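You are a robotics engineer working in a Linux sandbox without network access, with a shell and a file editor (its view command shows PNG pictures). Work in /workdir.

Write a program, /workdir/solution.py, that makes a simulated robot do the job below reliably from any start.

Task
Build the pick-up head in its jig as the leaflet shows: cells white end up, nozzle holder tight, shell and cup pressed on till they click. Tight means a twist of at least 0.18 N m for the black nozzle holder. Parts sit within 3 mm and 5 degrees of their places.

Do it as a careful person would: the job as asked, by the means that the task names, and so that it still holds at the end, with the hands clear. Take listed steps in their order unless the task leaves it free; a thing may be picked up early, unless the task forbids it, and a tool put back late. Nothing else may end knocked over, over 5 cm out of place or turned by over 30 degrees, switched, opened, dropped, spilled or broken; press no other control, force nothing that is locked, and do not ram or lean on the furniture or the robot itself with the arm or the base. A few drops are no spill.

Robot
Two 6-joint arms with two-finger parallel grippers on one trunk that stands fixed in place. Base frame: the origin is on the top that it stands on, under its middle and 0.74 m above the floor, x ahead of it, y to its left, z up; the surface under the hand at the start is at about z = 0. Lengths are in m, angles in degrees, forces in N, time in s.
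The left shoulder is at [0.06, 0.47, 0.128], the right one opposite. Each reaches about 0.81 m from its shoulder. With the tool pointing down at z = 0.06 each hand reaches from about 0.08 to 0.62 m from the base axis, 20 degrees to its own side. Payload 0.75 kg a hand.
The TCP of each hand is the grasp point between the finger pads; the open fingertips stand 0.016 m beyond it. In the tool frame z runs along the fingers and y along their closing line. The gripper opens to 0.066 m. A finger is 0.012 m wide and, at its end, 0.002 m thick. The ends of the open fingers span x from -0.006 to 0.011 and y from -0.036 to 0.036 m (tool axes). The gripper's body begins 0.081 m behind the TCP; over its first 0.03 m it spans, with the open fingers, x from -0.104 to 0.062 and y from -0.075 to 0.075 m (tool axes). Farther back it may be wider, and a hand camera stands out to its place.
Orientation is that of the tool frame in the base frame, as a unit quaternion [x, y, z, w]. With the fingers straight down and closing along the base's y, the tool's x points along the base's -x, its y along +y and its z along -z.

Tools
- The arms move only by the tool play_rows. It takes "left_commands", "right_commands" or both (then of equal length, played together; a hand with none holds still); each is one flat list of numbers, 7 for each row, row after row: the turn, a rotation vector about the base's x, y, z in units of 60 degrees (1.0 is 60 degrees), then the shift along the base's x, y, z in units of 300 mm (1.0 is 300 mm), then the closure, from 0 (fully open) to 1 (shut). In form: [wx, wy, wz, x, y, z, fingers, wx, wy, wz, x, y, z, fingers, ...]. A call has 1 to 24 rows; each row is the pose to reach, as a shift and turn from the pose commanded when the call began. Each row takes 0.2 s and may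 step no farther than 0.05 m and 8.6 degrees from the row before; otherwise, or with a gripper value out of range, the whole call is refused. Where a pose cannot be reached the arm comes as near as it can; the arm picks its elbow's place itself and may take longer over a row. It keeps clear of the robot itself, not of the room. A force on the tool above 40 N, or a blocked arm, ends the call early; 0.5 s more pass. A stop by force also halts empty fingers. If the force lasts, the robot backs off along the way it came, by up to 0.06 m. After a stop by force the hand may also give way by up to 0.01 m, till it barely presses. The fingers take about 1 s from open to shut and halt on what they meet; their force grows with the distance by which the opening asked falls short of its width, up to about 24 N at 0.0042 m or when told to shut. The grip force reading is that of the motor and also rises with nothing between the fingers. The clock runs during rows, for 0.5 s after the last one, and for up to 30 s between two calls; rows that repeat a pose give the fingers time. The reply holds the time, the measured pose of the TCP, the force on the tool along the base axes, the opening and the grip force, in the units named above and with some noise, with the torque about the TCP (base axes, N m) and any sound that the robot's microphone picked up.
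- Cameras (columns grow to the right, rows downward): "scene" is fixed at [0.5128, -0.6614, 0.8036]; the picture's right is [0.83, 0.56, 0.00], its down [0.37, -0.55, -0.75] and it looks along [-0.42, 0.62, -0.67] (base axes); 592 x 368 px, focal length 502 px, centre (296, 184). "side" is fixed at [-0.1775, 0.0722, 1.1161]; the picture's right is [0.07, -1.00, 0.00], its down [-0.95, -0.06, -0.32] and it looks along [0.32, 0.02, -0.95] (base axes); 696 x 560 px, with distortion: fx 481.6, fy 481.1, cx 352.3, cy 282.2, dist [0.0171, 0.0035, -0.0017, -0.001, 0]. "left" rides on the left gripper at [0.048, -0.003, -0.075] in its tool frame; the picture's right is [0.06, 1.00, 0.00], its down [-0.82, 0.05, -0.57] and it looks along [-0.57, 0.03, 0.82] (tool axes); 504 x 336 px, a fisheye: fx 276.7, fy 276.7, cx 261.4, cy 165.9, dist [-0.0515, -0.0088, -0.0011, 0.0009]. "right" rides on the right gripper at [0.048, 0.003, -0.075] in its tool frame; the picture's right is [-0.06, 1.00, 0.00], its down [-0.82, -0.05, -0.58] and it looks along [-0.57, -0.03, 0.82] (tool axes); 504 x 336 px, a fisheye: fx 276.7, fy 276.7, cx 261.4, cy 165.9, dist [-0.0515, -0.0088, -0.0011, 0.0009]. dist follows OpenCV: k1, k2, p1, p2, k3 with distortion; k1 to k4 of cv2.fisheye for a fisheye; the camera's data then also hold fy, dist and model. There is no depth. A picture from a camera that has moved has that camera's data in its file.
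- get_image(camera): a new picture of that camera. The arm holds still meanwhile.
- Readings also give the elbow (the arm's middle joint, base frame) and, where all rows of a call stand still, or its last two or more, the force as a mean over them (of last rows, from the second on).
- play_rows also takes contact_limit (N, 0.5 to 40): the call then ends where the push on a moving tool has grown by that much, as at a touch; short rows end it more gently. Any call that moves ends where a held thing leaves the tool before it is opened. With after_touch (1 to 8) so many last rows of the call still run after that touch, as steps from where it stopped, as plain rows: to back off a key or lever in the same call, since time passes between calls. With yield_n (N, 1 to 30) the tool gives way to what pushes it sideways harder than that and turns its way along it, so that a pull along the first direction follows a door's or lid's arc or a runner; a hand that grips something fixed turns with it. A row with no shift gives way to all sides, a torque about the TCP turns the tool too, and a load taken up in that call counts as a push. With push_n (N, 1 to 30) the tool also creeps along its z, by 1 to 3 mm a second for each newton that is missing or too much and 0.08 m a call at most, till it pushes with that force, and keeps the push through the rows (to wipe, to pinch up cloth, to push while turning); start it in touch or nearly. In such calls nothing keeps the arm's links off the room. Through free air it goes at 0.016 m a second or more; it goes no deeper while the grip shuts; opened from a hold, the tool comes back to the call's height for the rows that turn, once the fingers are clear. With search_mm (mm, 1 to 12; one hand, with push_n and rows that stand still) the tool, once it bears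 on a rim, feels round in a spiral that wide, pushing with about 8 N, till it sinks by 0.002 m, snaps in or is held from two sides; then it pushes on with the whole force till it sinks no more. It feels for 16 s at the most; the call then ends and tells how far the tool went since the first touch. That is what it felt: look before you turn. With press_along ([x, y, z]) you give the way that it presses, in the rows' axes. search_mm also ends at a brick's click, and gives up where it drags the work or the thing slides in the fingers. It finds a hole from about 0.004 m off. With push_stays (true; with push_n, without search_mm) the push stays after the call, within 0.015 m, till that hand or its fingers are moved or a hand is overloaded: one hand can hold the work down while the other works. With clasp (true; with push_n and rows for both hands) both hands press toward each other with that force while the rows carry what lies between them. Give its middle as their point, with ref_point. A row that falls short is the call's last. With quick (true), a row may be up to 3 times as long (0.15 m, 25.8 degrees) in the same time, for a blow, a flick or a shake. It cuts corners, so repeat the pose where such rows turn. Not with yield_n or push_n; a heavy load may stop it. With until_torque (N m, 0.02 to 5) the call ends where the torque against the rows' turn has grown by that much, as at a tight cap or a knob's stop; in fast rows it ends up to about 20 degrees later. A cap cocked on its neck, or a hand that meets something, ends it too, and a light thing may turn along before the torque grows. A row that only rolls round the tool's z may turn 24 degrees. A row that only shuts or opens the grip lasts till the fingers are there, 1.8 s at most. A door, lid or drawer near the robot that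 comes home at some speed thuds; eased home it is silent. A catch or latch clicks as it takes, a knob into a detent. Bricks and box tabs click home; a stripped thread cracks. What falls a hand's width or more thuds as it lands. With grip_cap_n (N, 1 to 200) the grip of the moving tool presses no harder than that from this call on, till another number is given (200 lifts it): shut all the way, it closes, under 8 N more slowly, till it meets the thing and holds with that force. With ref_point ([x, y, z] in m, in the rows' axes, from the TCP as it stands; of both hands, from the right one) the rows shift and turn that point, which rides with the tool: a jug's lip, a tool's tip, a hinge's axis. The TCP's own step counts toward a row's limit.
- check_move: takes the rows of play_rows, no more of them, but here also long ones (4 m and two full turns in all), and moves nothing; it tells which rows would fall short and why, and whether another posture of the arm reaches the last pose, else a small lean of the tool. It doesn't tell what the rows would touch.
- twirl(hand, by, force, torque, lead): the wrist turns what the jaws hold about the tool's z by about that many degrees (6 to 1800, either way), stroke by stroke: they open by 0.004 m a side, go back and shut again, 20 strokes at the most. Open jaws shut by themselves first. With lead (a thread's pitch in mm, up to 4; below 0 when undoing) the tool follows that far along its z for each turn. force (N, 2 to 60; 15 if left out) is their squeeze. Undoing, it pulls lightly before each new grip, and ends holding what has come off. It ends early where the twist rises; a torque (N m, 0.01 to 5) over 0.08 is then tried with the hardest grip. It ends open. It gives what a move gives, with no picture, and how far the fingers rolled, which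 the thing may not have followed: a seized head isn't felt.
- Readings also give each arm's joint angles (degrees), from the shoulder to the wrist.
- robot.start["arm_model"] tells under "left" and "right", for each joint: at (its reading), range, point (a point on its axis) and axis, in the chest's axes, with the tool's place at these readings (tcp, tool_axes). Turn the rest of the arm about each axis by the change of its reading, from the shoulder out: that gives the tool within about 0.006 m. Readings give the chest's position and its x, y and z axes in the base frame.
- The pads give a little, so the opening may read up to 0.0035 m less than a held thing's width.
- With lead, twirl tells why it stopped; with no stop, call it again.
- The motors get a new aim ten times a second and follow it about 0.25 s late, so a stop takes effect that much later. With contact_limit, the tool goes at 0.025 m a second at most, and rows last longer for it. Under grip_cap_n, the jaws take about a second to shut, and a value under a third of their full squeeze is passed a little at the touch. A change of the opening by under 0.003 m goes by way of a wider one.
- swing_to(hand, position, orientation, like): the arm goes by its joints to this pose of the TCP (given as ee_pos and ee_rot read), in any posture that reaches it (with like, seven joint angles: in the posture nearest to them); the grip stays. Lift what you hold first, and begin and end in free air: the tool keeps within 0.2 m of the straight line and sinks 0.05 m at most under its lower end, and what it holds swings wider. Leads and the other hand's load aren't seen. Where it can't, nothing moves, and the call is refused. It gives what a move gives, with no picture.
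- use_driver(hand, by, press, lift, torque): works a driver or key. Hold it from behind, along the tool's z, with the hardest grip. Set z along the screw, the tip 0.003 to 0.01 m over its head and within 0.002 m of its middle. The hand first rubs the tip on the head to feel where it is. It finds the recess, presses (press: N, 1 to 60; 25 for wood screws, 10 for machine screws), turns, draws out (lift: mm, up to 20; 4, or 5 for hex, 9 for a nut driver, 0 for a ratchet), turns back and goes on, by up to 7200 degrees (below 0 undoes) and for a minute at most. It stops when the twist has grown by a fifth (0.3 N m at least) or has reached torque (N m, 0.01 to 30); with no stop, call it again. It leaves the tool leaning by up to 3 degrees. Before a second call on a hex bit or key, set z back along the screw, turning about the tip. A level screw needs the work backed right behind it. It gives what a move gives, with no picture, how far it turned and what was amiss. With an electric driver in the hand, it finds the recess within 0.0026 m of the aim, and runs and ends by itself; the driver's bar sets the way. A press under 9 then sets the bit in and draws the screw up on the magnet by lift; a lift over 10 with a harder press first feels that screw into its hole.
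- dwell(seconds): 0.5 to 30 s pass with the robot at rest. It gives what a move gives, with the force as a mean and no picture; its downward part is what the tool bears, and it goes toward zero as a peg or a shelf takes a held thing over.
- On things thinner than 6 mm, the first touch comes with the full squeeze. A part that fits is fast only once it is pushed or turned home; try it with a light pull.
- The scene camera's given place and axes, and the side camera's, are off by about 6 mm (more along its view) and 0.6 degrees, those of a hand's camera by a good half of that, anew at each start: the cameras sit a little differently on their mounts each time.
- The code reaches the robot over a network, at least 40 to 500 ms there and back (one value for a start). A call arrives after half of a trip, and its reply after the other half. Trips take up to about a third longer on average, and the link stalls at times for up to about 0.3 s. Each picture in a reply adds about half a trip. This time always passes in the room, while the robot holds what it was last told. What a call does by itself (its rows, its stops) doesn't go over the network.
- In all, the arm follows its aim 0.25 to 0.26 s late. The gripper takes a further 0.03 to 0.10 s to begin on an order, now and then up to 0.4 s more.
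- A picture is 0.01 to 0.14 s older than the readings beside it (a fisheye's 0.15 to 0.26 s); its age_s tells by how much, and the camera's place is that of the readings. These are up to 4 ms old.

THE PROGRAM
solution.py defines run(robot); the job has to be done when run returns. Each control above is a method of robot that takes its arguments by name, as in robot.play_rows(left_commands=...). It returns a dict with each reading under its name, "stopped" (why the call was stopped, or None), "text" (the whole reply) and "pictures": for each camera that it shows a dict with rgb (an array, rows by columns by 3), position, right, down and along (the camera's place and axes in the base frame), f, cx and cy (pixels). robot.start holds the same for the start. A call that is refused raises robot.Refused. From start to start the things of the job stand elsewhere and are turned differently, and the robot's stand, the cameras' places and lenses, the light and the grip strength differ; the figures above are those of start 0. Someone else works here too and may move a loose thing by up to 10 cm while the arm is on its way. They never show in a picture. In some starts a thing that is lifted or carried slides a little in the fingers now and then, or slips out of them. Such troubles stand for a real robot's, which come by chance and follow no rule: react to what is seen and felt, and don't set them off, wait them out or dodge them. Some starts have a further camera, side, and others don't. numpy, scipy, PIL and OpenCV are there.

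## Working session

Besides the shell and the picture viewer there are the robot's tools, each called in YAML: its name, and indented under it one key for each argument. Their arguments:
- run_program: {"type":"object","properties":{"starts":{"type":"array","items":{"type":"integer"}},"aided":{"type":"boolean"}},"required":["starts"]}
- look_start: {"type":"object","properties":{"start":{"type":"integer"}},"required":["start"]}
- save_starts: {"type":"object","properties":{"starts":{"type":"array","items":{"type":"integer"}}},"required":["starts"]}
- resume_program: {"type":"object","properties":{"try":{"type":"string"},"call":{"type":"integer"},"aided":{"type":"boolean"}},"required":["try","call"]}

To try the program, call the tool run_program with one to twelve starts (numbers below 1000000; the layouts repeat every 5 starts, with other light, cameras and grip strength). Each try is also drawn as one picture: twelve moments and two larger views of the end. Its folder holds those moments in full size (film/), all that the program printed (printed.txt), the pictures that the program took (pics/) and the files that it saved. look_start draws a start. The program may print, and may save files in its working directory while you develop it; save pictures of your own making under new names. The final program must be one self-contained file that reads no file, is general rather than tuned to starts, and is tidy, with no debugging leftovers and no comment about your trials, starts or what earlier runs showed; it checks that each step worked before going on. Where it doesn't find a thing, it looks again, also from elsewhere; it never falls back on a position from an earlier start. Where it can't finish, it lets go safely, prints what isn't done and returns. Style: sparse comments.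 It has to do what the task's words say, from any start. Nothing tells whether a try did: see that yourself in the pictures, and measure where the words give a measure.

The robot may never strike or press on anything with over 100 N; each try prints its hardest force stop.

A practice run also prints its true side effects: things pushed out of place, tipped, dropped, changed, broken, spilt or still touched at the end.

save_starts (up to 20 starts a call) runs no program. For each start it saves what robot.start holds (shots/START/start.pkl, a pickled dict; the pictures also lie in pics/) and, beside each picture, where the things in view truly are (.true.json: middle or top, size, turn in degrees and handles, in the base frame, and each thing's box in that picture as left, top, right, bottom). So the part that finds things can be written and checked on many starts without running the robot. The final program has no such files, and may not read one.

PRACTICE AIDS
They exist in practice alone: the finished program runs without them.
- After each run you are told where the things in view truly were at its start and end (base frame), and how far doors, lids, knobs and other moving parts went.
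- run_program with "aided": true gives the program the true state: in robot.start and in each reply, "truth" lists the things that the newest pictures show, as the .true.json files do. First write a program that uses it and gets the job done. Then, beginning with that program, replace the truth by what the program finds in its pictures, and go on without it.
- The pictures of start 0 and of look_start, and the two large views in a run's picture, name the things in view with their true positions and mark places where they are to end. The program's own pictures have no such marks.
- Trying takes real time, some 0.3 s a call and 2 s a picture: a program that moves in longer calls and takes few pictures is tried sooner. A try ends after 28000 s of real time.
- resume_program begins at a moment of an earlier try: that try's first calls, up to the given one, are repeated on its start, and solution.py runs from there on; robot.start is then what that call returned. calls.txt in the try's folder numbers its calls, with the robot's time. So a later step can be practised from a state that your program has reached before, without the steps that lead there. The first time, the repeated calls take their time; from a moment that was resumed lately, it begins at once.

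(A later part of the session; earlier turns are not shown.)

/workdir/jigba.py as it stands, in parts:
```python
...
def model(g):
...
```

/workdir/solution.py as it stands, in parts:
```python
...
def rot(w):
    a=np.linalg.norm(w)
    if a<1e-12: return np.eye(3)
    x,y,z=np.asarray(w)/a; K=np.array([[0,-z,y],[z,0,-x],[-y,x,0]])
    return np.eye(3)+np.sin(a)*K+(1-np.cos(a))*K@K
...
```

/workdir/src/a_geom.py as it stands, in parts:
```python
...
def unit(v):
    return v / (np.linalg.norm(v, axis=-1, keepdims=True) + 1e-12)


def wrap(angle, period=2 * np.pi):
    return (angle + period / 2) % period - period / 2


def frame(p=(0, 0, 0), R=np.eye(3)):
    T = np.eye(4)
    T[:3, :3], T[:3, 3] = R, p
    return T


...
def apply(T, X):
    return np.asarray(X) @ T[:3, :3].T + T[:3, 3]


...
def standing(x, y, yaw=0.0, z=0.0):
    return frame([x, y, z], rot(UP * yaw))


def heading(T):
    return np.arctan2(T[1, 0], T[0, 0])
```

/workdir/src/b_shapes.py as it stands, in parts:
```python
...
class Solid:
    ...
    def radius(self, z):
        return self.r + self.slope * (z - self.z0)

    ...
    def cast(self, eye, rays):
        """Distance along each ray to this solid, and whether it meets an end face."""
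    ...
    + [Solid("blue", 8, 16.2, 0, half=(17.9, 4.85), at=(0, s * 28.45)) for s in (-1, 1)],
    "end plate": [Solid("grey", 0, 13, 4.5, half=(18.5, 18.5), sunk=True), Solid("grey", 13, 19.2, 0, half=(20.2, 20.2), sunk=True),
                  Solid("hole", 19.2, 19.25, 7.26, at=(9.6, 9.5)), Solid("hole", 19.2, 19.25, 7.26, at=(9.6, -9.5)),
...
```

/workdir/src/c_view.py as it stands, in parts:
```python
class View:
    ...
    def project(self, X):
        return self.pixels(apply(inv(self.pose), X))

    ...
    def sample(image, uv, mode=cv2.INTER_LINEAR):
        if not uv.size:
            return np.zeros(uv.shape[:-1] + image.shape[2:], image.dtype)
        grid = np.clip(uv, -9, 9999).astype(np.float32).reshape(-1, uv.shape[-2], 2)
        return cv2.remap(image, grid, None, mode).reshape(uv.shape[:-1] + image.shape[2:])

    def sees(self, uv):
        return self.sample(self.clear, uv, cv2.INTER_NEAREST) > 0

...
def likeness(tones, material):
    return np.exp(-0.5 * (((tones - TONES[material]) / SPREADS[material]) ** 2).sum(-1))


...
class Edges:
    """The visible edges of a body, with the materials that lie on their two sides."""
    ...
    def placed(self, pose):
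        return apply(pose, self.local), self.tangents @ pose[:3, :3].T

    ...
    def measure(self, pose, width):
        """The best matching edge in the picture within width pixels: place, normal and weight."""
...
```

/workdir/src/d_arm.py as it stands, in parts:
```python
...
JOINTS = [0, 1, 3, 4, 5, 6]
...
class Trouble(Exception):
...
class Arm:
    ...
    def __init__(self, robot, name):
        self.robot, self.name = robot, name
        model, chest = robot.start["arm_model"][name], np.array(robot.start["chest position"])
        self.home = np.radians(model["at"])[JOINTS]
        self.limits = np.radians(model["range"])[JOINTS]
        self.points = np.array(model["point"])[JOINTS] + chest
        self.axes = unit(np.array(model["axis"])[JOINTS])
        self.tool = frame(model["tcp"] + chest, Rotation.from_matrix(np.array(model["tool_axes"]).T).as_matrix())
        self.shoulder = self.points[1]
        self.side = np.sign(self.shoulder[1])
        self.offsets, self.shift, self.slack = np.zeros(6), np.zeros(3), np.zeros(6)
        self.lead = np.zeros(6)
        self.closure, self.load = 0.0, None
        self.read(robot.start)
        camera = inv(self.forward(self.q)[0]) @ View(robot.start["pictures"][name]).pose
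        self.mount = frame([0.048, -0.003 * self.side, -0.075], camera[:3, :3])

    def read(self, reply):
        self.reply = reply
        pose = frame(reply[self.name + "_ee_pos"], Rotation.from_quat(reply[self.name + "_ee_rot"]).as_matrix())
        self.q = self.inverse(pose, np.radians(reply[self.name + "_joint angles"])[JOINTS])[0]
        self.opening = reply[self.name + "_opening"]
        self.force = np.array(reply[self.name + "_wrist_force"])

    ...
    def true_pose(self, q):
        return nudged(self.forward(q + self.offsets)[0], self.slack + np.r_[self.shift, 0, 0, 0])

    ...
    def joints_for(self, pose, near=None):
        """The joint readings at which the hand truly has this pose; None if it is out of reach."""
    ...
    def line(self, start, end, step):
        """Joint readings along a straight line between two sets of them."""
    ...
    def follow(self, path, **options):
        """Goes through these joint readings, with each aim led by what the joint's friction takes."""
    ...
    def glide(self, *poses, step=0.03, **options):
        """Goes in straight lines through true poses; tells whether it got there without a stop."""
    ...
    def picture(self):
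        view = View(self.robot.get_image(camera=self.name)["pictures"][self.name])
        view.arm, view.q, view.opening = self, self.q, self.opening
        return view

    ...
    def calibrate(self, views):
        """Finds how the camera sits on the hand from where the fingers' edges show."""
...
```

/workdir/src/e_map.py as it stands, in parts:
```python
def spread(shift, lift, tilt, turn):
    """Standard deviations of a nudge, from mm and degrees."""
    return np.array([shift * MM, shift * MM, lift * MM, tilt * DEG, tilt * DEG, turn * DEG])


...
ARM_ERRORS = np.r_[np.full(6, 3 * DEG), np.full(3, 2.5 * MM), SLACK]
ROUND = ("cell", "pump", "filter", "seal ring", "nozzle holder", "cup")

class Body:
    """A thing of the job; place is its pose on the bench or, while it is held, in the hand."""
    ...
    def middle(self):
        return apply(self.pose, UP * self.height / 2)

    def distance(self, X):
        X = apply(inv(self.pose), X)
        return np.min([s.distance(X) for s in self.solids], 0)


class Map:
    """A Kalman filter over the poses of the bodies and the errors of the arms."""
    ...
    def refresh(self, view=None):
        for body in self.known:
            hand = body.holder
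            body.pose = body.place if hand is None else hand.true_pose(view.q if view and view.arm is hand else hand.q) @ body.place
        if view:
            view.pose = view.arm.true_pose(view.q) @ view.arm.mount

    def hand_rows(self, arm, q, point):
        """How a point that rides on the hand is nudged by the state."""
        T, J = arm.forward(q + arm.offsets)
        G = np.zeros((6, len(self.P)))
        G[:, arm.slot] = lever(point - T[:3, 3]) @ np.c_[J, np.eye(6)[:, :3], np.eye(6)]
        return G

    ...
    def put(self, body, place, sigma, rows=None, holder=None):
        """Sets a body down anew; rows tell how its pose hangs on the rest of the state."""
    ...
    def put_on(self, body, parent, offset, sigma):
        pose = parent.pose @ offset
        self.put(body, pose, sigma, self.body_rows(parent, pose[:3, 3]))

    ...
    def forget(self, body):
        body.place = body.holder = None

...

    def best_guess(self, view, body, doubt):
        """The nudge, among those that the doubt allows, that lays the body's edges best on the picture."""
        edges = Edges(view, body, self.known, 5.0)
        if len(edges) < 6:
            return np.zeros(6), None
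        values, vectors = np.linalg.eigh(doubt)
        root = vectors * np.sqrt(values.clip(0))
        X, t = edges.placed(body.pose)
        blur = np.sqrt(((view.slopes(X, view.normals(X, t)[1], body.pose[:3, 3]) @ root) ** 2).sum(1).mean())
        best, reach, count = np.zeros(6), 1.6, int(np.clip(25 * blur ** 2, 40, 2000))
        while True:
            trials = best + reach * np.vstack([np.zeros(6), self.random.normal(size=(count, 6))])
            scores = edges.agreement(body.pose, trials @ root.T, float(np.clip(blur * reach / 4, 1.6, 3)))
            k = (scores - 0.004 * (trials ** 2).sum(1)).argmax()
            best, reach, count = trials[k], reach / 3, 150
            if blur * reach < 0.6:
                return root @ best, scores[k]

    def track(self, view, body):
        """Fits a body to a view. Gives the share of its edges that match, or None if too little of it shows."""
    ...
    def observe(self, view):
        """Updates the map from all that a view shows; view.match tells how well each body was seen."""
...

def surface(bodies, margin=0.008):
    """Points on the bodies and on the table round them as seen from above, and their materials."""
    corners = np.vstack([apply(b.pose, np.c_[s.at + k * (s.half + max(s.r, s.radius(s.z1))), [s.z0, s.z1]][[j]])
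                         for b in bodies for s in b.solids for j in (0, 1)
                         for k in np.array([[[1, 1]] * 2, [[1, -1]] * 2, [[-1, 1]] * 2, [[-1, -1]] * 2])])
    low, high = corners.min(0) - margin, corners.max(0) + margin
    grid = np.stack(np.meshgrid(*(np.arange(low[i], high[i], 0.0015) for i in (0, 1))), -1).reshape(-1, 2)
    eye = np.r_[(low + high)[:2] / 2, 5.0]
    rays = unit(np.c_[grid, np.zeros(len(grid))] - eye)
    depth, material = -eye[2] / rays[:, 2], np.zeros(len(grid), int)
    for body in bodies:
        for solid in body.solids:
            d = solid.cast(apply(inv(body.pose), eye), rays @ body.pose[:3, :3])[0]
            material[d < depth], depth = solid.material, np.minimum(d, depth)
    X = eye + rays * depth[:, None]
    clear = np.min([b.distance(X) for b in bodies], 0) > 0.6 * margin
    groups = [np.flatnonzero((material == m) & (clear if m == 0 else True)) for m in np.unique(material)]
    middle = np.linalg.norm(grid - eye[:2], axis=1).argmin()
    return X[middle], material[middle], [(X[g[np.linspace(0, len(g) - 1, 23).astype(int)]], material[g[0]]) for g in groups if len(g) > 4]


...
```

```bash
cd /workdir; python3 - <<'E'
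s=open('src/e_map.py').read()
s=s[:s.index('\n\ndef surface')]
s+='''
    def discover(self, view, group, stances, yaws):
        """Seeks a group of bodies, given with their offsets, all over a view, and enters it in the map."""
        self.refresh(view)
        found = []
        for stance in stances:
            stand_ins = [Body(b.kind, stance @ offset) for b, offset in group]
            for pose in candidates(view, stand_ins, yaws):
                scores = []
                for stand_in in stand_ins:
                    stand_in.pose = pose @ stand_in.place
                for stand_in in stand_ins:
                    scores.append(self.best_guess(view, stand_in, np.diag(spread(3, 3, 1, 3) ** 2), stand_ins)[1])
                if scores[0] is not None:
                    found.append((np.mean([0.3 if s is None else s for s in scores]), pose @ stance))
        return max(found, key=lambda f: f[0], default=(0, None))


def surface(bodies, margin=0.009):
    """Points on the bodies and on the table round them, as seen from above and sorted by material."""
    reach = max(np.linalg.norm(b.middle[:2]) + max(b.radius, b.height / 2) for b in bodies) + margin
    steps = np.arange(-reach, reach, 0.0015)
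    grid = np.stack(np.meshgrid(steps, steps, [0.0]), -1).reshape(-1, 3)
    eye = 5 * UP
    rays = unit(grid - eye)
    depth, material = -eye[2] / rays[:, 2], np.zeros(len(grid), int)
    for body in bodies:
        for solid in body.solids:
            d = solid.cast(apply(inv(body.pose), eye), rays @ body.pose[:3, :3])[0]
            material[d < depth], depth = solid.material, np.minimum(d, depth)
    X = eye + rays * depth[:, None]
    outside = cv2.distanceTransform((material == 0).reshape(len(steps), -1).astype(np.uint8), cv2.DIST_L2, 3).ravel() * 0.0015
    wanted = (material > 0) | (abs(outside - 0.8 * margin) < 0.2 * margin)
    groups = [np.flatnonzero(wanted & (material == m)) for m in sorted(set(material), key=lambda m: m == 0)]
    return [(X[g[np.linspace(0, len(g) - 1, 23).astype(int)]], material[g[0]]) for g in groups if len(g) > 4]


def candidates(view, bodies, yaws, count=4):
    """The places on the table where bodies that are posed about the origin look most like what the view shows."""
    groups = surface(bodies)
    pitch = 0.005 if len(bodies) > 1 else 0.003
    spots = np.stack(np.meshgrid(np.arange(-0.14, 0.37, pitch), np.arange(-0.43, 0.43, pitch), [0.0]), -1)[:, :, 0]
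    points = np.vstack([np.c_[X, np.full(len(X), m)] for X, m in groups if m])
    key = points[np.linalg.norm(points[:, :2], axis=1).argmin()]
    uv, eye = view.project(spots + UP * key[2]), view.pose[:3, 3]
    alike = np.max([likeness(view.sample(view.tones, uv), m) for _, m in groups if m], 0)
    spots = spots[(alike > 0.15) & view.sees(uv) & (np.linalg.norm(spots - eye, axis=-1) < 1.5 * eye[2])]
    poses = np.c_[np.repeat(spots, len(yaws), 0), np.tile(yaws, len(spots))]
    score = np.zeros(len(poses))
    for part, size in ((slice(0, 23, 6), 3000), (slice(None), 300)):
        score[:] = 0
        for X, material in groups if len(poses) else []:
            c, s = np.cos(poses[:, 3:]), np.sin(poses[:, 3:])
            x, y, z = X[part].T
            uv = view.project(poses[:, None, :3] + np.stack([c * x - s * y, s * x + c * y, z + 0 * c], -1))
            seen = view.sees(uv)
            score += np.log(((likeness(view.sample(view.tones, uv), material) * seen).sum(1) + 0.02 * len(x))
                            / (seen.sum(1) + 0.2 * len(x))) / len(groups)
        order = np.argsort(-score)[:size]
        poses, score = poses[order], score[order]
    picked = []
    for pose in poses[score > np.log(0.2)]:
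        if len(picked) < count and all(np.linalg.norm(pose[:2] - p[:2]) > 0.012 or abs(wrap(pose[3] - p[3])) > 0.6 for p in picked):
            picked.append(pose)
    return [standing(x, y, yaw) for x, y, _, yaw in picked]
'''
s=s.replace('''    def best_guess(self, view, body, doubt):''','''    def best_guess(self, view, body, doubt, others=()):''').replace("Edges(view, body, self.known, 5.0)","Edges(view, body, self.known + list(others), 4.0)")
open('src/e_map.py','w').write(s)
s=open('src/c_view.py').read()
s=s.replace('''        grid = np.clip(uv, -9, 9999).astype(np.float32).reshape(-1, uv.shape[-2], 2)
        return cv2.remap(image, grid, None, mode).reshape(uv.shape[:-1] + image.shape[2:])''','''        count = uv.size // 2
        grid = np.resize(np.clip(uv, -9, 9999).astype(np.float32), (count // 256 + 1, 256, 2))
        values = cv2.remap(image, grid, None, mode).reshape((-1,) + image.shape[2:])
        return values[:count].reshape(uv.shape[:-1] + image.shape[2:])''')
open('src/c_view.py','w').write(s)
E
cat > src/f_room.py <<'E'


# The hand behind its fingers and the robot's leaning mast, as balls: x, y, z and radius.
HAND = np.array([[-85, 0, -105, 26], [-50, 0, -100, 24], [48, 0, -85, 15], [0, 0, -110, 36],
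                 [0, 58, -97, 20], [0, -58, -97, 20]]) * MM
MAST = np.array([[0, 0, 0.012, 0.046], [0, 0, 0.05, 0.034]] + [[0.02 - 0.32 * z, 0, z, 0.018] for z in np.arange(0.06, 0.5, 0.015)])
LEAFLET_FOOT, LEAFLET_LEAN = 0.27, 0.5


def hand_balls(pose, opening):
    z = np.array([16, 8, 0, -8, -16, -30, -45, -65])
    back, front = np.interp(z, [-40, 16], [-21, -2]), np.interp(z, [-40, 16], [21, 10])
    thick = np.interp(z, [-45, 16], [30, 2])
    fingers = [np.c_[x * MM, s * (y * MM + opening / 2), z * MM, 0 * z]
               for x in (back, (back + front) / 2, front) for y in (0 * z, thick) for s in (-1, 1)]
    balls = np.vstack(fingers + [HAND])
    return apply(pose, balls[:, :3]), balls[:, 3]


def crowding(pose, opening, bodies=()):
    """Zero for a hand with room all round, about one where it comes close to touching something."""
    X, r = hand_balls(pose, opening)
    mast = (np.linalg.norm(X[:, None] - MAST[:, :3], axis=-1) - MAST[:, 3] - r[:, None]).min()
    leaflet = ((LEAFLET_FOOT + LEAFLET_LEAN * X[:, 2] - X[:, 0]) * 0.9 - r).min()
    wanted = 0.007 + r * 0.4
    lacks = [(0.03 - mast) / 0.015, (0.015 - leaflet) / 0.025] + [((wanted - b.distance(X) + r) / wanted).max() for b in bodies]
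    return (np.clip(lacks, 0, None) ** 2).sum()


def turned(pose, point, angle):
    """The pose swung about the vertical through a point."""
    return frame(point, rot(UP * angle)) @ frame(-point) @ pose


def raised(pose, height):
    return frame(UP * height) @ pose
E
cat > src/g_job.py <<'E'


STATIONS = [(0.22, 0.28, 180), (0.12, 0.28, 180), (0.14, 0.28, -90), (0.14, 0.17, -90), (0.14, 0.06, -90)]
ALL_ROUND = np.arange(0, 360, 5) * DEG


class Job:
    def __init__(self, robot):
        self.robot = robot
        self.arms = [Arm(robot, "left"), Arm(robot, "right")]
        self.jig, self.plate, self.rack, self.rest = map(Body, ("jig", "end plate", "rack", "rest"))
        self.parts = [Body(kind) for kind in ("cell", "cell", "pump", "shell", "filter", "seal ring", "nozzle holder", "cup")]
        cell, other_cell, pump, self.shell, self.filter, self.ring, self.holder, self.cup = self.parts
        self.map = Map(self.arms, [self.jig, self.plate, self.rack, self.rest] + self.parts)
        self.groups = [[(self.jig, np.eye(4)), (self.plate, frame(UP * 0.008))],
                       [(self.rack, np.eye(4))] + [(b, frame([0.045 * i - 0.0675, 0, 0.004])) for i, b in enumerate((self.filter, pump, cell, other_cell))],
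                       [(self.rest, np.eye(4)), (self.ring, frame(UP * 0.012))]]
        self.groups += [[(b, np.eye(4))] for b in (self.shell, self.holder, self.cup)]

    def look(self, arm):
        return self.map.observe(arm.picture())

    def floor(self, arm, point):
        """The lowest height at which the tool may pass over a point."""
        hang = TIP if arm.load is None else max(TIP, arm.pose[2, 3] - arm.load.middle[2] + arm.load.height / 2)
        tops = [b.middle[2] + b.height / 2 + 0.02 - 1.5 * max(0, np.linalg.norm((b.middle - point)[:2]) - 0.08)
                for b in self.map.known if b.holder is None]
        return max(tops + [0.085]) + hang

    def travel(self, arm, goal):
        """Up, across and down to a pose, round the mast where it is in the way."""
        self.map.refresh()
        end = arm.joints_for(goal)
        if end is None:
            raise Trouble(f"the {arm.name} arm cannot reach {goal[:3, 3].round(3)}")
        aside = arm.joints_for(frame([0.17, 0.15 * arm.side, 0.16], rot(UP * -arm.side * 70 * DEG) @ DOWN))
        routes = []
        for keys in ([arm.q, end], [arm.q, np.r_[aside[:5], arm.q[5]], np.r_[aside[:5], end[5]], end]):
            across = []
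            for q in [arm.q] + [q for a, b in zip(keys, keys[1:]) for q in arm.line(a, b, 0.03)]:
                T = arm.true_pose(q)
                lifts = np.linspace(max(0, self.floor(arm, T[:3, 3]) - T[2, 3]), 0, 6)
                across.append(next((p for p in (arm.joints_for(raised(T, h), q) for h in lifts) if p is not None), q))
            worst = max(crowding(arm.true_pose(q), arm.opening) for q in across)
            routes.append((max(worst, 0.3) + 0.01 * len(across), across))
        across = min(routes, key=lambda r: r[0])[1]
        if not arm.follow(arm.line(arm.q, across[0], 0.02) + across[1:] + arm.line(across[-1], end, 0.015)):
            raise Trouble(f"the {arm.name} arm was stopped on its way: {arm.reply['stopped']}")
        self.map.refresh()

    def station(self, arm, x, y, facing, z=0.24):
        self.travel(arm, frame([x, y * arm.side, z], rot(UP * facing * arm.side * DEG) @ DOWN))

    def park(self, arm):
        self.station(arm, 0.2, 0.33, -60)

    def enter(self, view, group, stances=(np.eye(4),), yaws=None):
        """Puts a group into the map if the view shows it."""
        body = group[0][0]
        if yaws is None:
            yaws = ALL_ROUND[:1 if body.kind in ROUND else 18 if body is self.shell else 36 if body is self.rest else None]
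        score, pose = self.map.discover(view, group, stances, yaws)
        if score < 0.45:
            return False
        rows = self.map.hand_rows(view.arm, view.q, pose[:3, 3]) * np.array([1, 1, 0, 0, 0, 1])[:, None]
        self.map.put(body, pose, spread(6, 0.1, 0.1, 4), rows)
        for part, offset in group[1:]:
            self.map.put_on(part, body, offset, spread(0.4, 0.1, 0.4, 0.7))
        for part, _ in group:
            view.match[part] = self.map.track(view, part)
        if (view.match[body] or 0) < 0.45:
            for part, _ in group:
                self.map.forget(part)
        return body.place is not None

    def survey(self):
        for arm in self.arms:
            x, y, z = arm.pose[:3, 3]
            arm.glide(frame([min(x, 0.27), y, max(z, 0.25)], arm.pose[:3, :3]))
            self.park(arm)
        for arm in self.arms:
            views = []
            for station in STATIONS:
                self.station(arm, *station)
                views.append(arm.picture())
            self.park(arm)
            arm.calibrate(views)
            for view in views:
                self.map.observe(view)
                for group in self.groups:
                    if group[0][0].place is None:
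                        self.enter(view, group)
E
cat > src/z_dev.py <<'E'


import pickle, time
np.set_printoptions(suppress=True, precision=2, linewidth=200)
U6 = np.array([MM] * 3 + [DEG] * 3)
LOG = []
def overlay(view, bodies, s=2):
    im = cv2.resize(view.rgb[:, :, ::-1], None, fx=s, fy=s, interpolation=cv2.INTER_CUBIC)
    for b in bodies:
        if np.linalg.norm(b.middle - view.pose[:3, 3]) > 0.45: continue
        E = Edges(view, b, bodies)
        if not len(E): continue
        q, n, wt = E.measure(b.pose, 2); uv = view.project(E.placed(b.pose)[0]); r = abs(((uv - q) * n).sum(1))
        for p, a, c in zip(uv, wt, r): cv2.circle(im, tuple(np.round((p + .5) * s - .5).astype(int)), 1, (0, 0, 255) if a == 0 else (0, 255, 0) if c < .7 else (0, 255, 255), -1)
    return im
class Tap:
    def __init__(s, r): s.r = r; s.start = r.start; s.Refused = r.Refused
    def __getattr__(s, name):
        def call(**k):
            out = getattr(s.r, name)(**k); LOG.append((name, k, out)); return out
        return call
E
cat > build.py <<'E'
import sys,glob
main=sys.argv[1] if len(sys.argv)>1 else None
fs=[f for f in sorted(glob.glob('src/*.py')) if 'z_dev' not in f]
s=''.join(open(f).read() for f in fs)
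if main: s+=open('src/z_dev.py').read()+open(main).read()
open('solution.py','w').write(s)
E
cat > x_survey.py <<'E'
def run(robot):
    job = Job(Tap(robot))
    try: job.survey()
    finally: pickle.dump((robot.start, LOG), open('log.pkl', 'wb'))
    for b in job.map.known: print(b.kind, b.pose[:3, 3] / MM, round(heading(b.pose) / DEG, 1))
    for a in job.arms: print(a.offsets / DEG, a.shift / MM, a.mount[:3, 3] / MM)
E
cat > replay.py <<'E'
import pickle,sys
class Replay:
    class Refused(Exception): pass
    class End(Exception): pass
    def __init__(s,run): s.start,s.log=pickle.load(open(f'runs/{run}/log.pkl','rb')); s.i=0
    def __getattr__(s,name):
        def call(**k):
            if s.i>=len(s.log): raise Replay.End
            n,_,out=s.log[s.i]; s.i+=1
            assert n==name,(n,name,s.i)
            return out
        return call
E
python3 build.py x_survey.py; python3 - <<'E'
import pickle,sys
sys.path.insert(0,'/workdir')
import solution as S, numpy as np
class Fake:
    class Refused(Exception): pass
    start=pickle.load(open('/workdir/shots/0/start.pkl','rb'))
j=S.Job(Fake())
for a in j.arms:
    print(a.q/S.DEG,a.mount)
    for x,y,f in S.STATIONS+[(.2,.33,-60)]:
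        q=a.joints_for(S.frame([x,y*a.side,.24],S.rot(S.UP*f*a.side*S.DEG)@S.DOWN)); print(None if q is None else q/S.DEG)
E
```

```text
[ 19.49 -16.68 101.74   0.03  95.71  19.32] [[ 0.06 -0.82 -0.57  0.05]
 [ 1.    0.05  0.03 -0.  ]
 [ 0.   -0.57  0.82 -0.07]
 [ 0.    0.    0.    1.  ]]
[  49.94  -20.93  108.97   -0.03   91.92 -130.12]
[  72.52  -30.3   115.97   -0.04   94.31 -107.53]
[ 67.19 -28.94 115.05  -0.02  93.93 -22.87]
[ 75.08  -9.24  98.08  -0.01  91.2  -14.97]
[ 78.97  11.73  72.51  -0.01  95.8  -11.09]
[ 45.02 -30.52 116.12  -0.01  94.45 -15.04]
[-0.02 -3.72 99.08 -0.11 85.47 -0.16] [[-0.06 -0.82 -0.57  0.05]
 [ 1.   -0.05 -0.04  0.  ]
 [ 0.   -0.57  0.82 -0.07]
 [ 0.    0.    0.    1.  ]]
None
None
None
None
None
[ 45.01 -30.52 116.11  -0.01  94.44 -15.03]
```

```bash
cd /workdir; python3 -c "
import pickle,json
s=pickle.load(open('shots/0/start.pkl','rb'))
print(json.dumps(s['arm_model']['right']))"
```

```text
{"at": [-0.03, -3.74, 0.0, 99.13, -0.12, 85.44, -0.15], "range": [[-175.0, 175.0], [-104.0, 70.0], [0.0, 0.0], [2.0, 178.0], [-175.0, 175.0], [-105.0, 126.0], [-175.0, 175.0]], "point": [[0.06, -0.47, -0.048], [0.06, -0.47, 0.0], [0.06, -0.47, 0.0], [0.0998, -0.47, 0.3033], [0.299, -0.4701, 0.2845], [0.3985, -0.4702, 0.2751], [0.397, -0.4704, 0.1704]], "axis": [[0.0, 0.0, 1.0], [0.0005, 1.0, 0.0], [0.0, 0.0, 0.0], [0.0005, 1.0, 0.0], [0.9956, -0.0005, -0.0939], [0.0003, 1.0, -0.0021], [-0.0145, -0.0021, -0.9999]], "slides": [false, false, false, false, false, false, false], "tcp": [0.3957, -0.4706, 0.0754], "tool_axes": [[-0.9999, -0.0016, 0.0138], [-0.0016, 1.0, -0.0021], [-0.0138, -0.0021, -0.9999]]}
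```

```bash
cd /workdir; python3 - <<'E'
s=open('src/d_arm.py').read()
s=s.replace('''        self.home = np.radians(model["at"])[JOINTS]
        self.limits = np.radians(model["range"])[JOINTS]
        self.points = np.array(model["point"])[JOINTS] + chest
        self.axes = unit(np.array(model["axis"])[JOINTS])
''','''        self.points = np.array(model["point"])[JOINTS] + chest
        self.shoulder = self.points[1]
        self.side = np.sign(self.shoulder[1])
        # The right arm counts some joints the other way round.
        self.sense = np.array([self.side, 1, 1, self.side, 1, self.side])
        self.home = np.radians(model["at"])[JOINTS] * self.sense
        self.limits = np.radians(model["range"])[JOINTS]
        self.axes = unit(np.array(model["axis"])[JOINTS]) * self.sense[:, None]
''').replace('''        self.shoulder = self.points[1]
        self.side = np.sign(self.shoulder[1])
        self.offsets''','''        self.offsets''').replace('''"_joint angles"])[JOINTS])[0]''','''"_joint angles"])[JOINTS] * self.sense)[0]''')
open('src/d_arm.py','w').write(s)
E
python3 build.py x_survey.py
```

```text
(no output)
```

run_program:
  starts: [0,1,2,3,4]

```text
start 0: the program ran to its end; ended at 57 s after 28 calls; force stops 0; side effects: none; picture: runs/008_start0/film.png
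truly, at the start (base frame, m): purple cell middle [0.015, 0.256, 0.029], turned 103.0 degrees; purple cell middle [0.026, 0.212, 0.029], turned 103.0 degrees; small air pump middle [0.036, 0.168, 0.03], turned 103.0 degrees; yellow filter middle [0.046, 0.124, 0.016], turned 103.0 degrees; green seal ring middle [0.171, -0.023, 0.015], turned 82.0 degrees; white shell middle [0.164, 0.212, 0.035], turned -95.0 degrees; black nozzle holder middle [0.117, -0.131, 0.026], turned 128.0 degrees; red suction cup middle [0.211, -0.146, 0.009], turned 115.0 degrees; leaflet middle [0.439, -0.53, 0.133], turned -90.0 degrees; white sample box right lid wing middle [0.201, -0.499, 0.002], turned to 0.0 degrees (shut 90.0, open 0.0); white sample box right back ear middle [0.212, -0.6, 0.002], turned to 0.0 degrees (shut 90.0, open 0.0); white sample box right side middle [0.212, -0.702, 0.002], turned to -0.0 degrees (shut 90.0, open 0.0); white sample box lid middle [0.1, -0.502, 0.002], turned to -0.0 degrees (shut 90.0, open 0.0); white sample box lid flap middle [0.1, -0.41, 0.002], turned to 0.0 degrees (shut 90.0, open 0.0); white sample box back wall middle [0.1, -0.599, 0.002], turned to -0.0 degrees (shut 90.0, open 0.0); grey end plate middle [0.14, 0.09, 0.018], turned -90.0 degrees
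truly, at the end (base frame, m): purple cell middle [0.015, 0.256, 0.029], turned 103.0 degrees; purple cell middle [0.026, 0.212, 0.029], turned 103.0 degrees; small air pump middle [0.036, 0.168, 0.03], turned 103.0 degrees; yellow filter middle [0.046, 0.124, 0.016], turned 103.0 degrees; green seal ring middle [0.171, -0.023, 0.015], turned 82.0 degrees; white shell middle [0.164, 0.212, 0.035], turned -95.0 degrees; black nozzle holder middle [0.117, -0.131, 0.026], turned 128.0 degrees; red suction cup middle [0.211, -0.146, 0.009], turned 115.0 degrees; white sample box lid flap middle [0.1, -0.41, 0.002], turned to 0.0 degrees (shut 90.0, open 0.0); white sample box right lid wing middle [0.201, -0.499, 0.002], turned to 0.0 degrees (shut 90.0, open 0.0); white sample box lid middle [0.1, -0.502, 0.002], turned to -0.0 degrees (shut 90.0, open 0.0); parts block middle [0.031, 0.19, 0.007], turned -77.0 degrees; grey end plate middle [0.14, 0.09, 0.018], turned -90.0 degrees; leaflet middle [0.439, -0.53, 0.133], turned -90.0 degrees; white sample box right back ear middle [0.212, -0.6, 0.002], turned to 0.0 degrees (shut 90.0, open 0.0); white sample box back wall middle [0.1, -0.599, 0.002], turned to -0.0 degrees (shut 90.0, open 0.0)
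truly, parts that move: white sample box right lid wing turns from 90 (shut) to 0 (open) degrees: 0 at the start, 0 to 0 on the way, 0 at the end; white sample box right back ear turns from 90 (shut) to 0 (open) degrees: 0 at the start, 0 to 0 on the way, 0 at the end; white sample box right side turns from 90 (shut) to 0 (open) degrees: -0 at the start, -0 to -0 on the way, -0 at the end; white sample box lid turns from 90 (shut) to 0 (open) degrees: -0 at the start, -0 to -0 on the way, -0 at the end; white sample box lid flap turns from 90 (shut) to 0 (open) degrees: 0 at the start, 0 to 0 on the way, 0 at the end; white sample box back wall turns from 90 (shut) to 0 (open) degrees: -0 at the start, -0 to -0 on the way, -0 at the end
jig [143.83  87.76   0.01] -0.2
end plate [143.93  87.68   8.02] -0.2
rack [ 35.13 188.24  -0.02] 102.7
rest [174.35 -25.59   0.02] 81.5
cell [ 30.18 210.09   4.01] 102.7
cell [ 20.23 254.02   4.04] 102.7
pump [ 40.13 166.41   3.95] 102.7
shell [168.31 209.58  -0.  ] 84.6
filter [ 49.89 122.15   3.92] 102.7
seal ring [174.03 -25.78  12.04] 81.5
nozzle holder [ 119.72 -133.35    0.  ] -0.4
cup [ 213.74 -148.8    -0.01] -0.6
[-1.03 -0.83 -0.29  4.01 -1.59  0.82] [-0.33  0.49 -1.1 ] [ 50.82  -1.88 -79.  ]
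[ 0.6   0.14 -0.35 -1.    0.62 -0.67] [ 0.33 -0.49 -0.42] [ 48.75   3.71 -75.51]

start 1: the program crashed; ended at 4 s after 2 calls; force stops 0; side effects: none; picture: runs/008_start1/film.png
truly, at the start (base frame, m): purple cell middle [0.064, 0.304, 0.029], turned 87.0 degrees; purple cell middle [0.061, 0.259, 0.029], turned 87.0 degrees; small air pump middle [0.058, 0.214, 0.03], turned 87.0 degrees; yellow filter middle [0.056, 0.169, 0.016], turned 87.0 degrees; green seal ring middle [0.131, -0.076, 0.015], turned 74.0 degrees; white shell middle [0.243, 0.225, 0.035], turned -88.0 degrees; black nozzle holder middle [0.039, -0.076, 0.026], turned 95.0 degrees; red suction cup middle [0.109, -0.152, 0.009], turned 117.0 degrees; leaflet middle [0.389, -0.58, 0.133], turned -90.0 degrees; white sample box right lid wing middle [0.151, -0.549, 0.002], turned to 0.0 degrees (shut 90.0, open 0.0); white sample box right back ear middle [0.162, -0.65, 0.002], turned to 0.0 degrees (shut 90.0, open 0.0); white sample box lid middle [0.05, -0.552, 0.002], turned to -0.0 degrees (shut 90.0, open 0.0); white sample box back wall middle [0.05, -0.649, 0.002], turned to -0.0 degrees (shut 90.0, open 0.0)
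truly, at the end (base frame, m): purple cell middle [0.064, 0.304, 0.029], turned 87.0 degrees; purple cell middle [0.061, 0.259, 0.029], turned 87.0 degrees; small air pump middle [0.058, 0.214, 0.03], turned 87.0 degrees; yellow filter middle [0.056, 0.169, 0.016], turned 87.0 degrees; green seal ring middle [0.131, -0.076, 0.015], turned 74.0 degrees; white shell middle [0.243, 0.225, 0.035], turned -88.0 degrees; black nozzle holder middle [0.039, -0.076, 0.026], turned 95.0 degrees; red suction cup middle [0.109, -0.152, 0.009], turned 117.0 degrees; leaflet middle [0.389, -0.58, 0.133], turned -90.0 degrees; parts block middle [0.06, 0.236, 0.007], turned -93.0 degrees; white sample box right lid wing middle [0.151, -0.549, 0.002], turned to 0.0 degrees (shut 90.0, open 0.0); white sample box right back ear middle [0.162, -0.65, 0.002], turned to 0.0 degrees (shut 90.0, open 0.0); white sample box lid middle [0.05, -0.552, 0.002], turned to -0.0 degrees (shut 90.0, open 0.0); grey end plate middle [0.09, 0.04, 0.018], turned -90.0 degrees; white sample box back wall middle [0.05, -0.649, 0.002], turned to -0.0 degrees (shut 90.0, open 0.0)
truly, parts that move: white sample box right lid wing turns from 90 (shut) to 0 (open) degrees: 0 at the start, 0 to 0 on the way, 0 at the end; white sample box right back ear turns from 90 (shut) to 0 (open) degrees: 0 at the start, 0 to 0 on the way, 0 at the end; white sample box lid turns from 90 (shut) to 0 (open) degrees: -0 at the start, -0 to -0 on the way, -0 at the end; white sample box back wall turns from 90 (shut) to 0 (open) degrees: -0 at the start, -0 to -0 on the way, -0 at the end
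Traceback (most recent call last):
  File "solution.py", line 929, in run
    try: job.survey()
         ~~~~~~~~~~^^
  File "solution.py", line 893, in survey
    self.park(arm)
    ~~~~~~~~~^^^^^
  File "solution.py", line 868, in park
    self.station(arm, 0.2, 0.33, -60)
    ~~~~~~~~~~~~^^^^^^^^^^^^^^^^^^^^^
  File "solution.py", line 865, in station
    self.travel(arm, frame([x, y * arm.side, z], rot(UP * facing * arm.side * DEG) @ DOWN))
    ~~~~~~~~~~~^^^^^^^^^^^^^^^^^^^^^^^^^^^^^^^^^^^^^^^^^^^^^^^^^^^^^^^^^^^^^^^^^^^^^^^^^^^^
  File "solution.py", line 861, in travel
    raise Trouble(f"the {arm.name} arm was stopped on its way: {arm.reply['stopped']}")
<run_path>.Trouble: the left arm was stopped on its way: stopped in row 8 (left hand): the arm was blocked (upper arm on something outside); the commanded pose is now the measured one

start 2: the program ran to its end; ended at 53 s after 28 calls; force stops 0; side effects: none; picture: runs/008_start2/film.png
truly, at the start (base frame, m): purple cell middle [0.003, 0.338, 0.029], turned 93.0 degrees; purple cell middle [0.005, 0.293, 0.029], turned 93.0 degrees; small air pump middle [0.007, 0.248, 0.03], turned 93.0 degrees; yellow filter middle [0.009, 0.203, 0.016], turned 93.0 degrees; green seal ring middle [0.033, -0.097, 0.015], turned 63.0 degrees; white shell middle [0.104, 0.336, 0.035], turned -98.0 degrees; black nozzle holder middle [0.173, 0.001, 0.026], turned 103.0 degrees; red suction cup middle [0.131, -0.231, 0.009], turned 115.0 degrees; leaflet middle [0.439, -0.53, 0.133], turned -90.0 degrees; white sample box right lid wing middle [0.201, -0.499, 0.002], turned to 0.0 degrees (shut 90.0, open 0.0); white sample box right back ear middle [0.212, -0.6, 0.002], turned to 0.0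 degrees (shut 90.0, open 0.0); white sample box right side middle [0.212, -0.702, 0.002], turned to -0.0 degrees (shut 90.0, open 0.0); white sample box lid middle [0.1, -0.502, 0.002], turned to -0.0 degrees (shut 90.0, open 0.0); white sample box lid flap middle [0.1, -0.41, 0.002], turned to 0.0 degrees (shut 90.0, open 0.0); white sample box back wall middle [0.1, -0.599, 0.002], turned to -0.0 degrees (shut 90.0, open 0.0); white sample box middle [0.1, -0.702, 0.002], turned 0.0 degrees
truly, at the end (base frame, m): purple cell middle [0.003, 0.338, 0.029], turned 93.0 degrees; purple cell middle [0.005, 0.293, 0.029], turned 93.0 degrees; small air pump middle [0.007, 0.248, 0.03], turned 93.0 degrees; yellow filter middle [0.009, 0.203, 0.016], turned 93.0 degrees; green seal ring middle [0.033, -0.097, 0.015], turned 63.0 degrees; white shell middle [0.104, 0.336, 0.035], turned -98.0 degrees; black nozzle holder middle [0.173, 0.001, 0.026], turned 103.0 degrees; red suction cup middle [0.131, -0.231, 0.009], turned 115.0 degrees; white sample box lid flap middle [0.1, -0.41, 0.002], turned to 0.0 degrees (shut 90.0, open 0.0); white sample box right lid wing middle [0.201, -0.499, 0.002], turned to 0.0 degrees (shut 90.0, open 0.0); parts block middle [0.006, 0.271, 0.007], turned -87.0 degrees; white sample box lid middle [0.1, -0.502, 0.002], turned to -0.0 degrees (shut 90.0, open 0.0); leaflet middle [0.369, 0.106, 0.133], turned -92.0 degrees; grey end plate middle [0.14, 0.09, 0.018], turned -90.0 degrees; leaflet middle [0.439, -0.53, 0.133], turned -90.0 degrees; white sample box right back ear middle [0.212, -0.6, 0.002], turned to 0.0 degrees (shut 90.0, open 0.0)
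truly, parts that move: white sample box right lid wing turns from 90 (shut) to 0 (open) degrees: 0 at the start, 0 to 0 on the way, 0 at the end; white sample box right back ear turns from 90 (shut) to 0 (open) degrees: 0 at the start, 0 to 0 on the way, 0 at the end; white sample box right side turns from 90 (shut) to 0 (open) degrees: -0 at the start, -0 to -0 on the way, -0 at the end; white sample box lid turns from 90 (shut) to 0 (open) degrees: -0 at the start, -0 to -0 on the way, -0 at the end; white sample box lid flap turns from 90 (shut) to 0 (open) degrees: 0 at the start, 0 to 0 on the way, 0 at the end; white sample box back wall turns from 90 (shut) to 0 (open) degrees: -0 at the start, -0 to -0 on the way, -0 at the end
jig [149.1   86.41   0.01] -1.0
end plate [149.21  86.23   8.05] -1.1
rack [ 17.49 269.32  -0.01] 91.9
rest [  32.66 -100.77   -0.  ] 153.2
cell [ 16.77 291.71   4.  ] 91.9
cell [ 15.07 336.9    4.  ] 91.9
pump [ 18.22 246.74   3.99] 91.8
shell [117.11 332.78   0.02] -7.7
filter [ 19.93 201.27   3.97] 91.9
seal ring [  32.66 -100.76   12.  ] 153.2
nozzle holder [180.78  -2.76  -0.01] 2.6
cup [303.4  -31.31   0.  ] 2.5
[-1.2  -0.45 -1.12  5.75 -3.32 -2.48] [ 0.66  0.03 -3.11] [ 46.81   0.44 -73.35]
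[ 0.9   0.46 -0.95  0.26  0.6  -1.75] [-0.66 -0.03  0.28] [ 44.42   4.9  -68.73]

start 3: the program crashed; ended at 4 s after 2 calls; force stops 0; side effects: none; picture: runs/008_start3/film.png
truly, at the start (base frame, m): purple cell middle [0.009, 0.309, 0.029], turned 102.0 degrees; purple cell middle [0.018, 0.265, 0.029], turned 102.0 degrees; small air pump middle [0.027, 0.221, 0.03], turned 102.0 degrees; yellow filter middle [0.036, 0.177, 0.016], turned 102.0 degrees; green seal ring middle [0.027, -0.118, 0.015], turned 68.0 degrees; white shell middle [0.248, 0.142, 0.035], turned -74.0 degrees; black nozzle holder middle [0.144, -0.174, 0.026], turned 117.0 degrees; red suction cup middle [0.189, -0.29, 0.009], turned 115.0 degrees; leaflet middle [0.389, -0.58, 0.133], turned -90.0 degrees; leaflet middle [0.392, 0.15, 0.133], turned -89.0 degrees; white sample box right lid wing middle [0.151, -0.549, 0.002], turned to 0.0 degrees (shut 90.0, open 0.0); white sample box right back ear middle [0.162, -0.65, 0.002], turned to 0.0 degrees (shut 90.0, open 0.0); white sample box lid middle [0.05, -0.552, 0.002], turned to -0.0 degrees (shut 90.0, open 0.0); white sample box back wall middle [0.05, -0.649, 0.002], turned to -0.0 degrees (shut 90.0, open 0.0)
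truly, at the end (base frame, m): purple cell middle [0.009, 0.309, 0.029], turned 102.0 degrees; purple cell middle [0.018, 0.265, 0.029], turned 102.0 degrees; small air pump middle [0.027, 0.221, 0.03], turned 102.0 degrees; yellow filter middle [0.036, 0.177, 0.016], turned 102.0 degrees; green seal ring middle [0.027, -0.118, 0.015], turned 68.0 degrees; white shell middle [0.248, 0.142, 0.035], turned -74.0 degrees; black nozzle holder middle [0.144, -0.174, 0.026], turned 117.0 degrees; red suction cup middle [0.189, -0.29, 0.009], turned 115.0 degrees; leaflet middle [0.389, -0.58, 0.133], turned -90.0 degrees; leaflet middle [0.392, 0.15, 0.133], turned -89.0 degrees; parts block middle [0.023, 0.243, 0.007], turned -78.0 degrees; white sample box right lid wing middle [0.151, -0.549, 0.002], turned to 0.0 degrees (shut 90.0, open 0.0); white sample box right back ear middle [0.162, -0.65, 0.002], turned to 0.0 degrees (shut 90.0, open 0.0); white sample box lid middle [0.05, -0.552, 0.002], turned to -0.0 degrees (shut 90.0, open 0.0); grey end plate middle [0.09, 0.04, 0.018], turned -90.0 degrees; white sample box back wall middle [0.05, -0.649, 0.002], turned to -0.0 degrees (shut 90.0, open 0.0)
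truly, parts that move: white sample box right lid wing turns from 90 (shut) to 0 (open) degrees: 0 at the start, 0 to 0 on the way, 0 at the end; white sample box right back ear turns from 90 (shut) to 0 (open) degrees: 0 at the start, 0 to 0 on the way, 0 at the end; white sample box lid turns from 90 (shut) to 0 (open) degrees: -0 at the start, -0 to -0 on the way, -0 at the end; white sample box back wall turns from 90 (shut) to 0 (open) degrees: -0 at the start, -0 to -0 on the way, -0 at the end
Traceback (most recent call last):
  File "solution.py", line 929, in run
    try: job.survey()
         ~~~~~~~~~~^^
  File "solution.py", line 893, in survey
    self.park(arm)
    ~~~~~~~~~^^^^^
  File "solution.py", line 868, in park
    self.station(arm, 0.2, 0.33, -60)
    ~~~~~~~~~~~~^^^^^^^^^^^^^^^^^^^^^
  File "solution.py", line 865, in station
    self.travel(arm, frame([x, y * arm.side, z], rot(UP * facing * arm.side * DEG) @ DOWN))
    ~~~~~~~~~~~^^^^^^^^^^^^^^^^^^^^^^^^^^^^^^^^^^^^^^^^^^^^^^^^^^^^^^^^^^^^^^^^^^^^^^^^^^^^
  File "solution.py", line 861, in travel
    raise Trouble(f"the {arm.name} arm was stopped on its way: {arm.reply['stopped']}")
<run_path>.Trouble: the left arm was stopped on its way: stopped in row 9 (left hand): the arm was blocked (upper arm on something outside); the commanded pose is now the measured one

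start 4: the program ran to its end; ended at 56 s after 28 calls; force stops 0; side effects: none; picture: runs/008_start4/film.png
truly, at the start (base frame, m): purple cell middle [0.104, -0.301, 0.029], turned -119.0 degrees; purple cell middle [0.126, -0.261, 0.029], turned -119.0 degrees; small air pump middle [0.148, -0.222, 0.03], turned -119.0 degrees; yellow filter middle [0.17, -0.183, 0.016], turned -119.0 degrees; green seal ring middle [0.055, 0.095, 0.015], turned -58.0 degrees; white shell middle [0.018, -0.308, 0.035], turned 97.0 degrees; black nozzle holder middle [0.098, -0.034, 0.026], turned -129.0 degrees; red suction cup middle [-0.036, 0.131, 0.009], turned -98.0 degrees; parts block middle [0.137, -0.242, 0.007], turned 61.0 degrees; white sample box left lid wing middle [0.152, 0.449, 0.002], turned to 0.0 degrees (shut 90.0, open 0.0); white sample box left back ear middle [0.162, 0.55, 0.002], turned to 0.0 degrees (shut 90.0, open 0.0); white sample box left side middle [0.162, 0.652, 0.002], turned to 0.0 degrees (shut 90.0, open 0.0); white sample box lid middle [0.05, 0.452, 0.002], turned to -0.0 degrees (shut 90.0, open 0.0); white sample box lid flap middle [0.05, 0.36, 0.002], turned to 0.0 degrees (shut 90.0, open 0.0); white sample box left front ear middle [0.162, 0.754, 0.002], turned to -0.0 degrees (shut 90.0, open 0.0)
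truly, at the end (base frame, m): purple cell middle [0.104, -0.301, 0.029], turned -119.0 degrees; purple cell middle [0.126, -0.261, 0.029], turned -119.0 degrees; small air pump middle [0.148, -0.222, 0.03], turned -119.0 degrees; yellow filter middle [0.17, -0.183, 0.016], turned -119.0 degrees; green seal ring middle [0.055, 0.095, 0.015], turned -58.0 degrees; white shell middle [0.018, -0.308, 0.035], turned 97.0 degrees; black nozzle holder middle [0.098, -0.034, 0.026], turned -129.0 degrees; red suction cup middle [-0.036, 0.131, 0.009], turned -98.0 degrees; parts block middle [0.137, -0.242, 0.007], turned 61.0 degrees; white sample box left lid wing middle [0.152, 0.449, 0.002], turned to 0.0 degrees (shut 90.0, open 0.0); white sample box lid flap middle [0.05, 0.36, 0.002], turned to 0.0 degrees (shut 90.0, open 0.0); white sample box lid middle [0.05, 0.452, 0.002], turned to -0.0 degrees (shut 90.0, open 0.0); grey end plate middle [0.01, -0.14, 0.018], turned 90.0 degrees; seal rest middle [0.055, 0.095, 0.008], turned 122.0 degrees; white sample box right lid wing middle [-0.051, 0.449, 0.002], turned to 0.0 degrees (shut 90.0, open 0.0)
truly, parts that move: white sample box left lid wing turns from 90 (shut) to 0 (open) degrees: 0 at the start, 0 to 0 on the way, 0 at the end; white sample box left back ear turns from 90 (shut) to 0 (open) degrees: 0 at the start, 0 to 0 on the way, 0 at the end; white sample box left side turns from 90 (shut) to 0 (open) degrees: 0 at the start, 0 to 0 on the way, 0 at the end; white sample box lid turns from 90 (shut) to 0 (open) degrees: -0 at the start, -0 to -0 on the way, -0 at the end; white sample box lid flap turns from 90 (shut) to 0 (open) degrees: 0 at the start, 0 to 0 on the way, 0 at the end; white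 sample box left front ear turns from 90 (shut) to 0 (open) degrees: -0 at the start, -0 to -0 on the way, -0 at the end; white sample box right lid wing turns from 90 (shut) to 0 (open) degrees: 0 at the start, 0 to 0 on the way, 0 at the end; white sample box back wall turns from 90 (shut) to 0 (open) degrees: -0 at the start, -0 to -0 on the way, -0 at the end
jig [   7.79 -137.82   -0.01] 179.5
end plate [   7.66 -137.98    7.99] 179.5
rack [ 134.23 -240.57    0.02] -119.7
rest [54.58 96.82 -0.  ] 121.4
cell [ 122.93 -259.89    4.02] -119.7
cell [ 100.56 -299.13    4.01] -119.7
pump [ 145.09 -220.95    4.02] -119.7
shell [  14.37 -305.35   -0.  ] 6.3
filter [ 167.76 -181.57    4.05] -119.7
seal ring [54.43 97.08 12.03] 121.4
nozzle holder [ 96.   -32.93  -0.01] -0.7
cup [-35.15 133.58   0.01] 0.9
[-0.38 -1.2   0.8   1.99 -1.19  0.82] [ 0.36 -0.64  0.46] [ 49.99  -2.82 -78.72]
[-0.1   0.5  -0.69  1.61  2.78  1.51] [-0.36  0.64 -0.11] [ 47.88   3.42 -76.  ]
```

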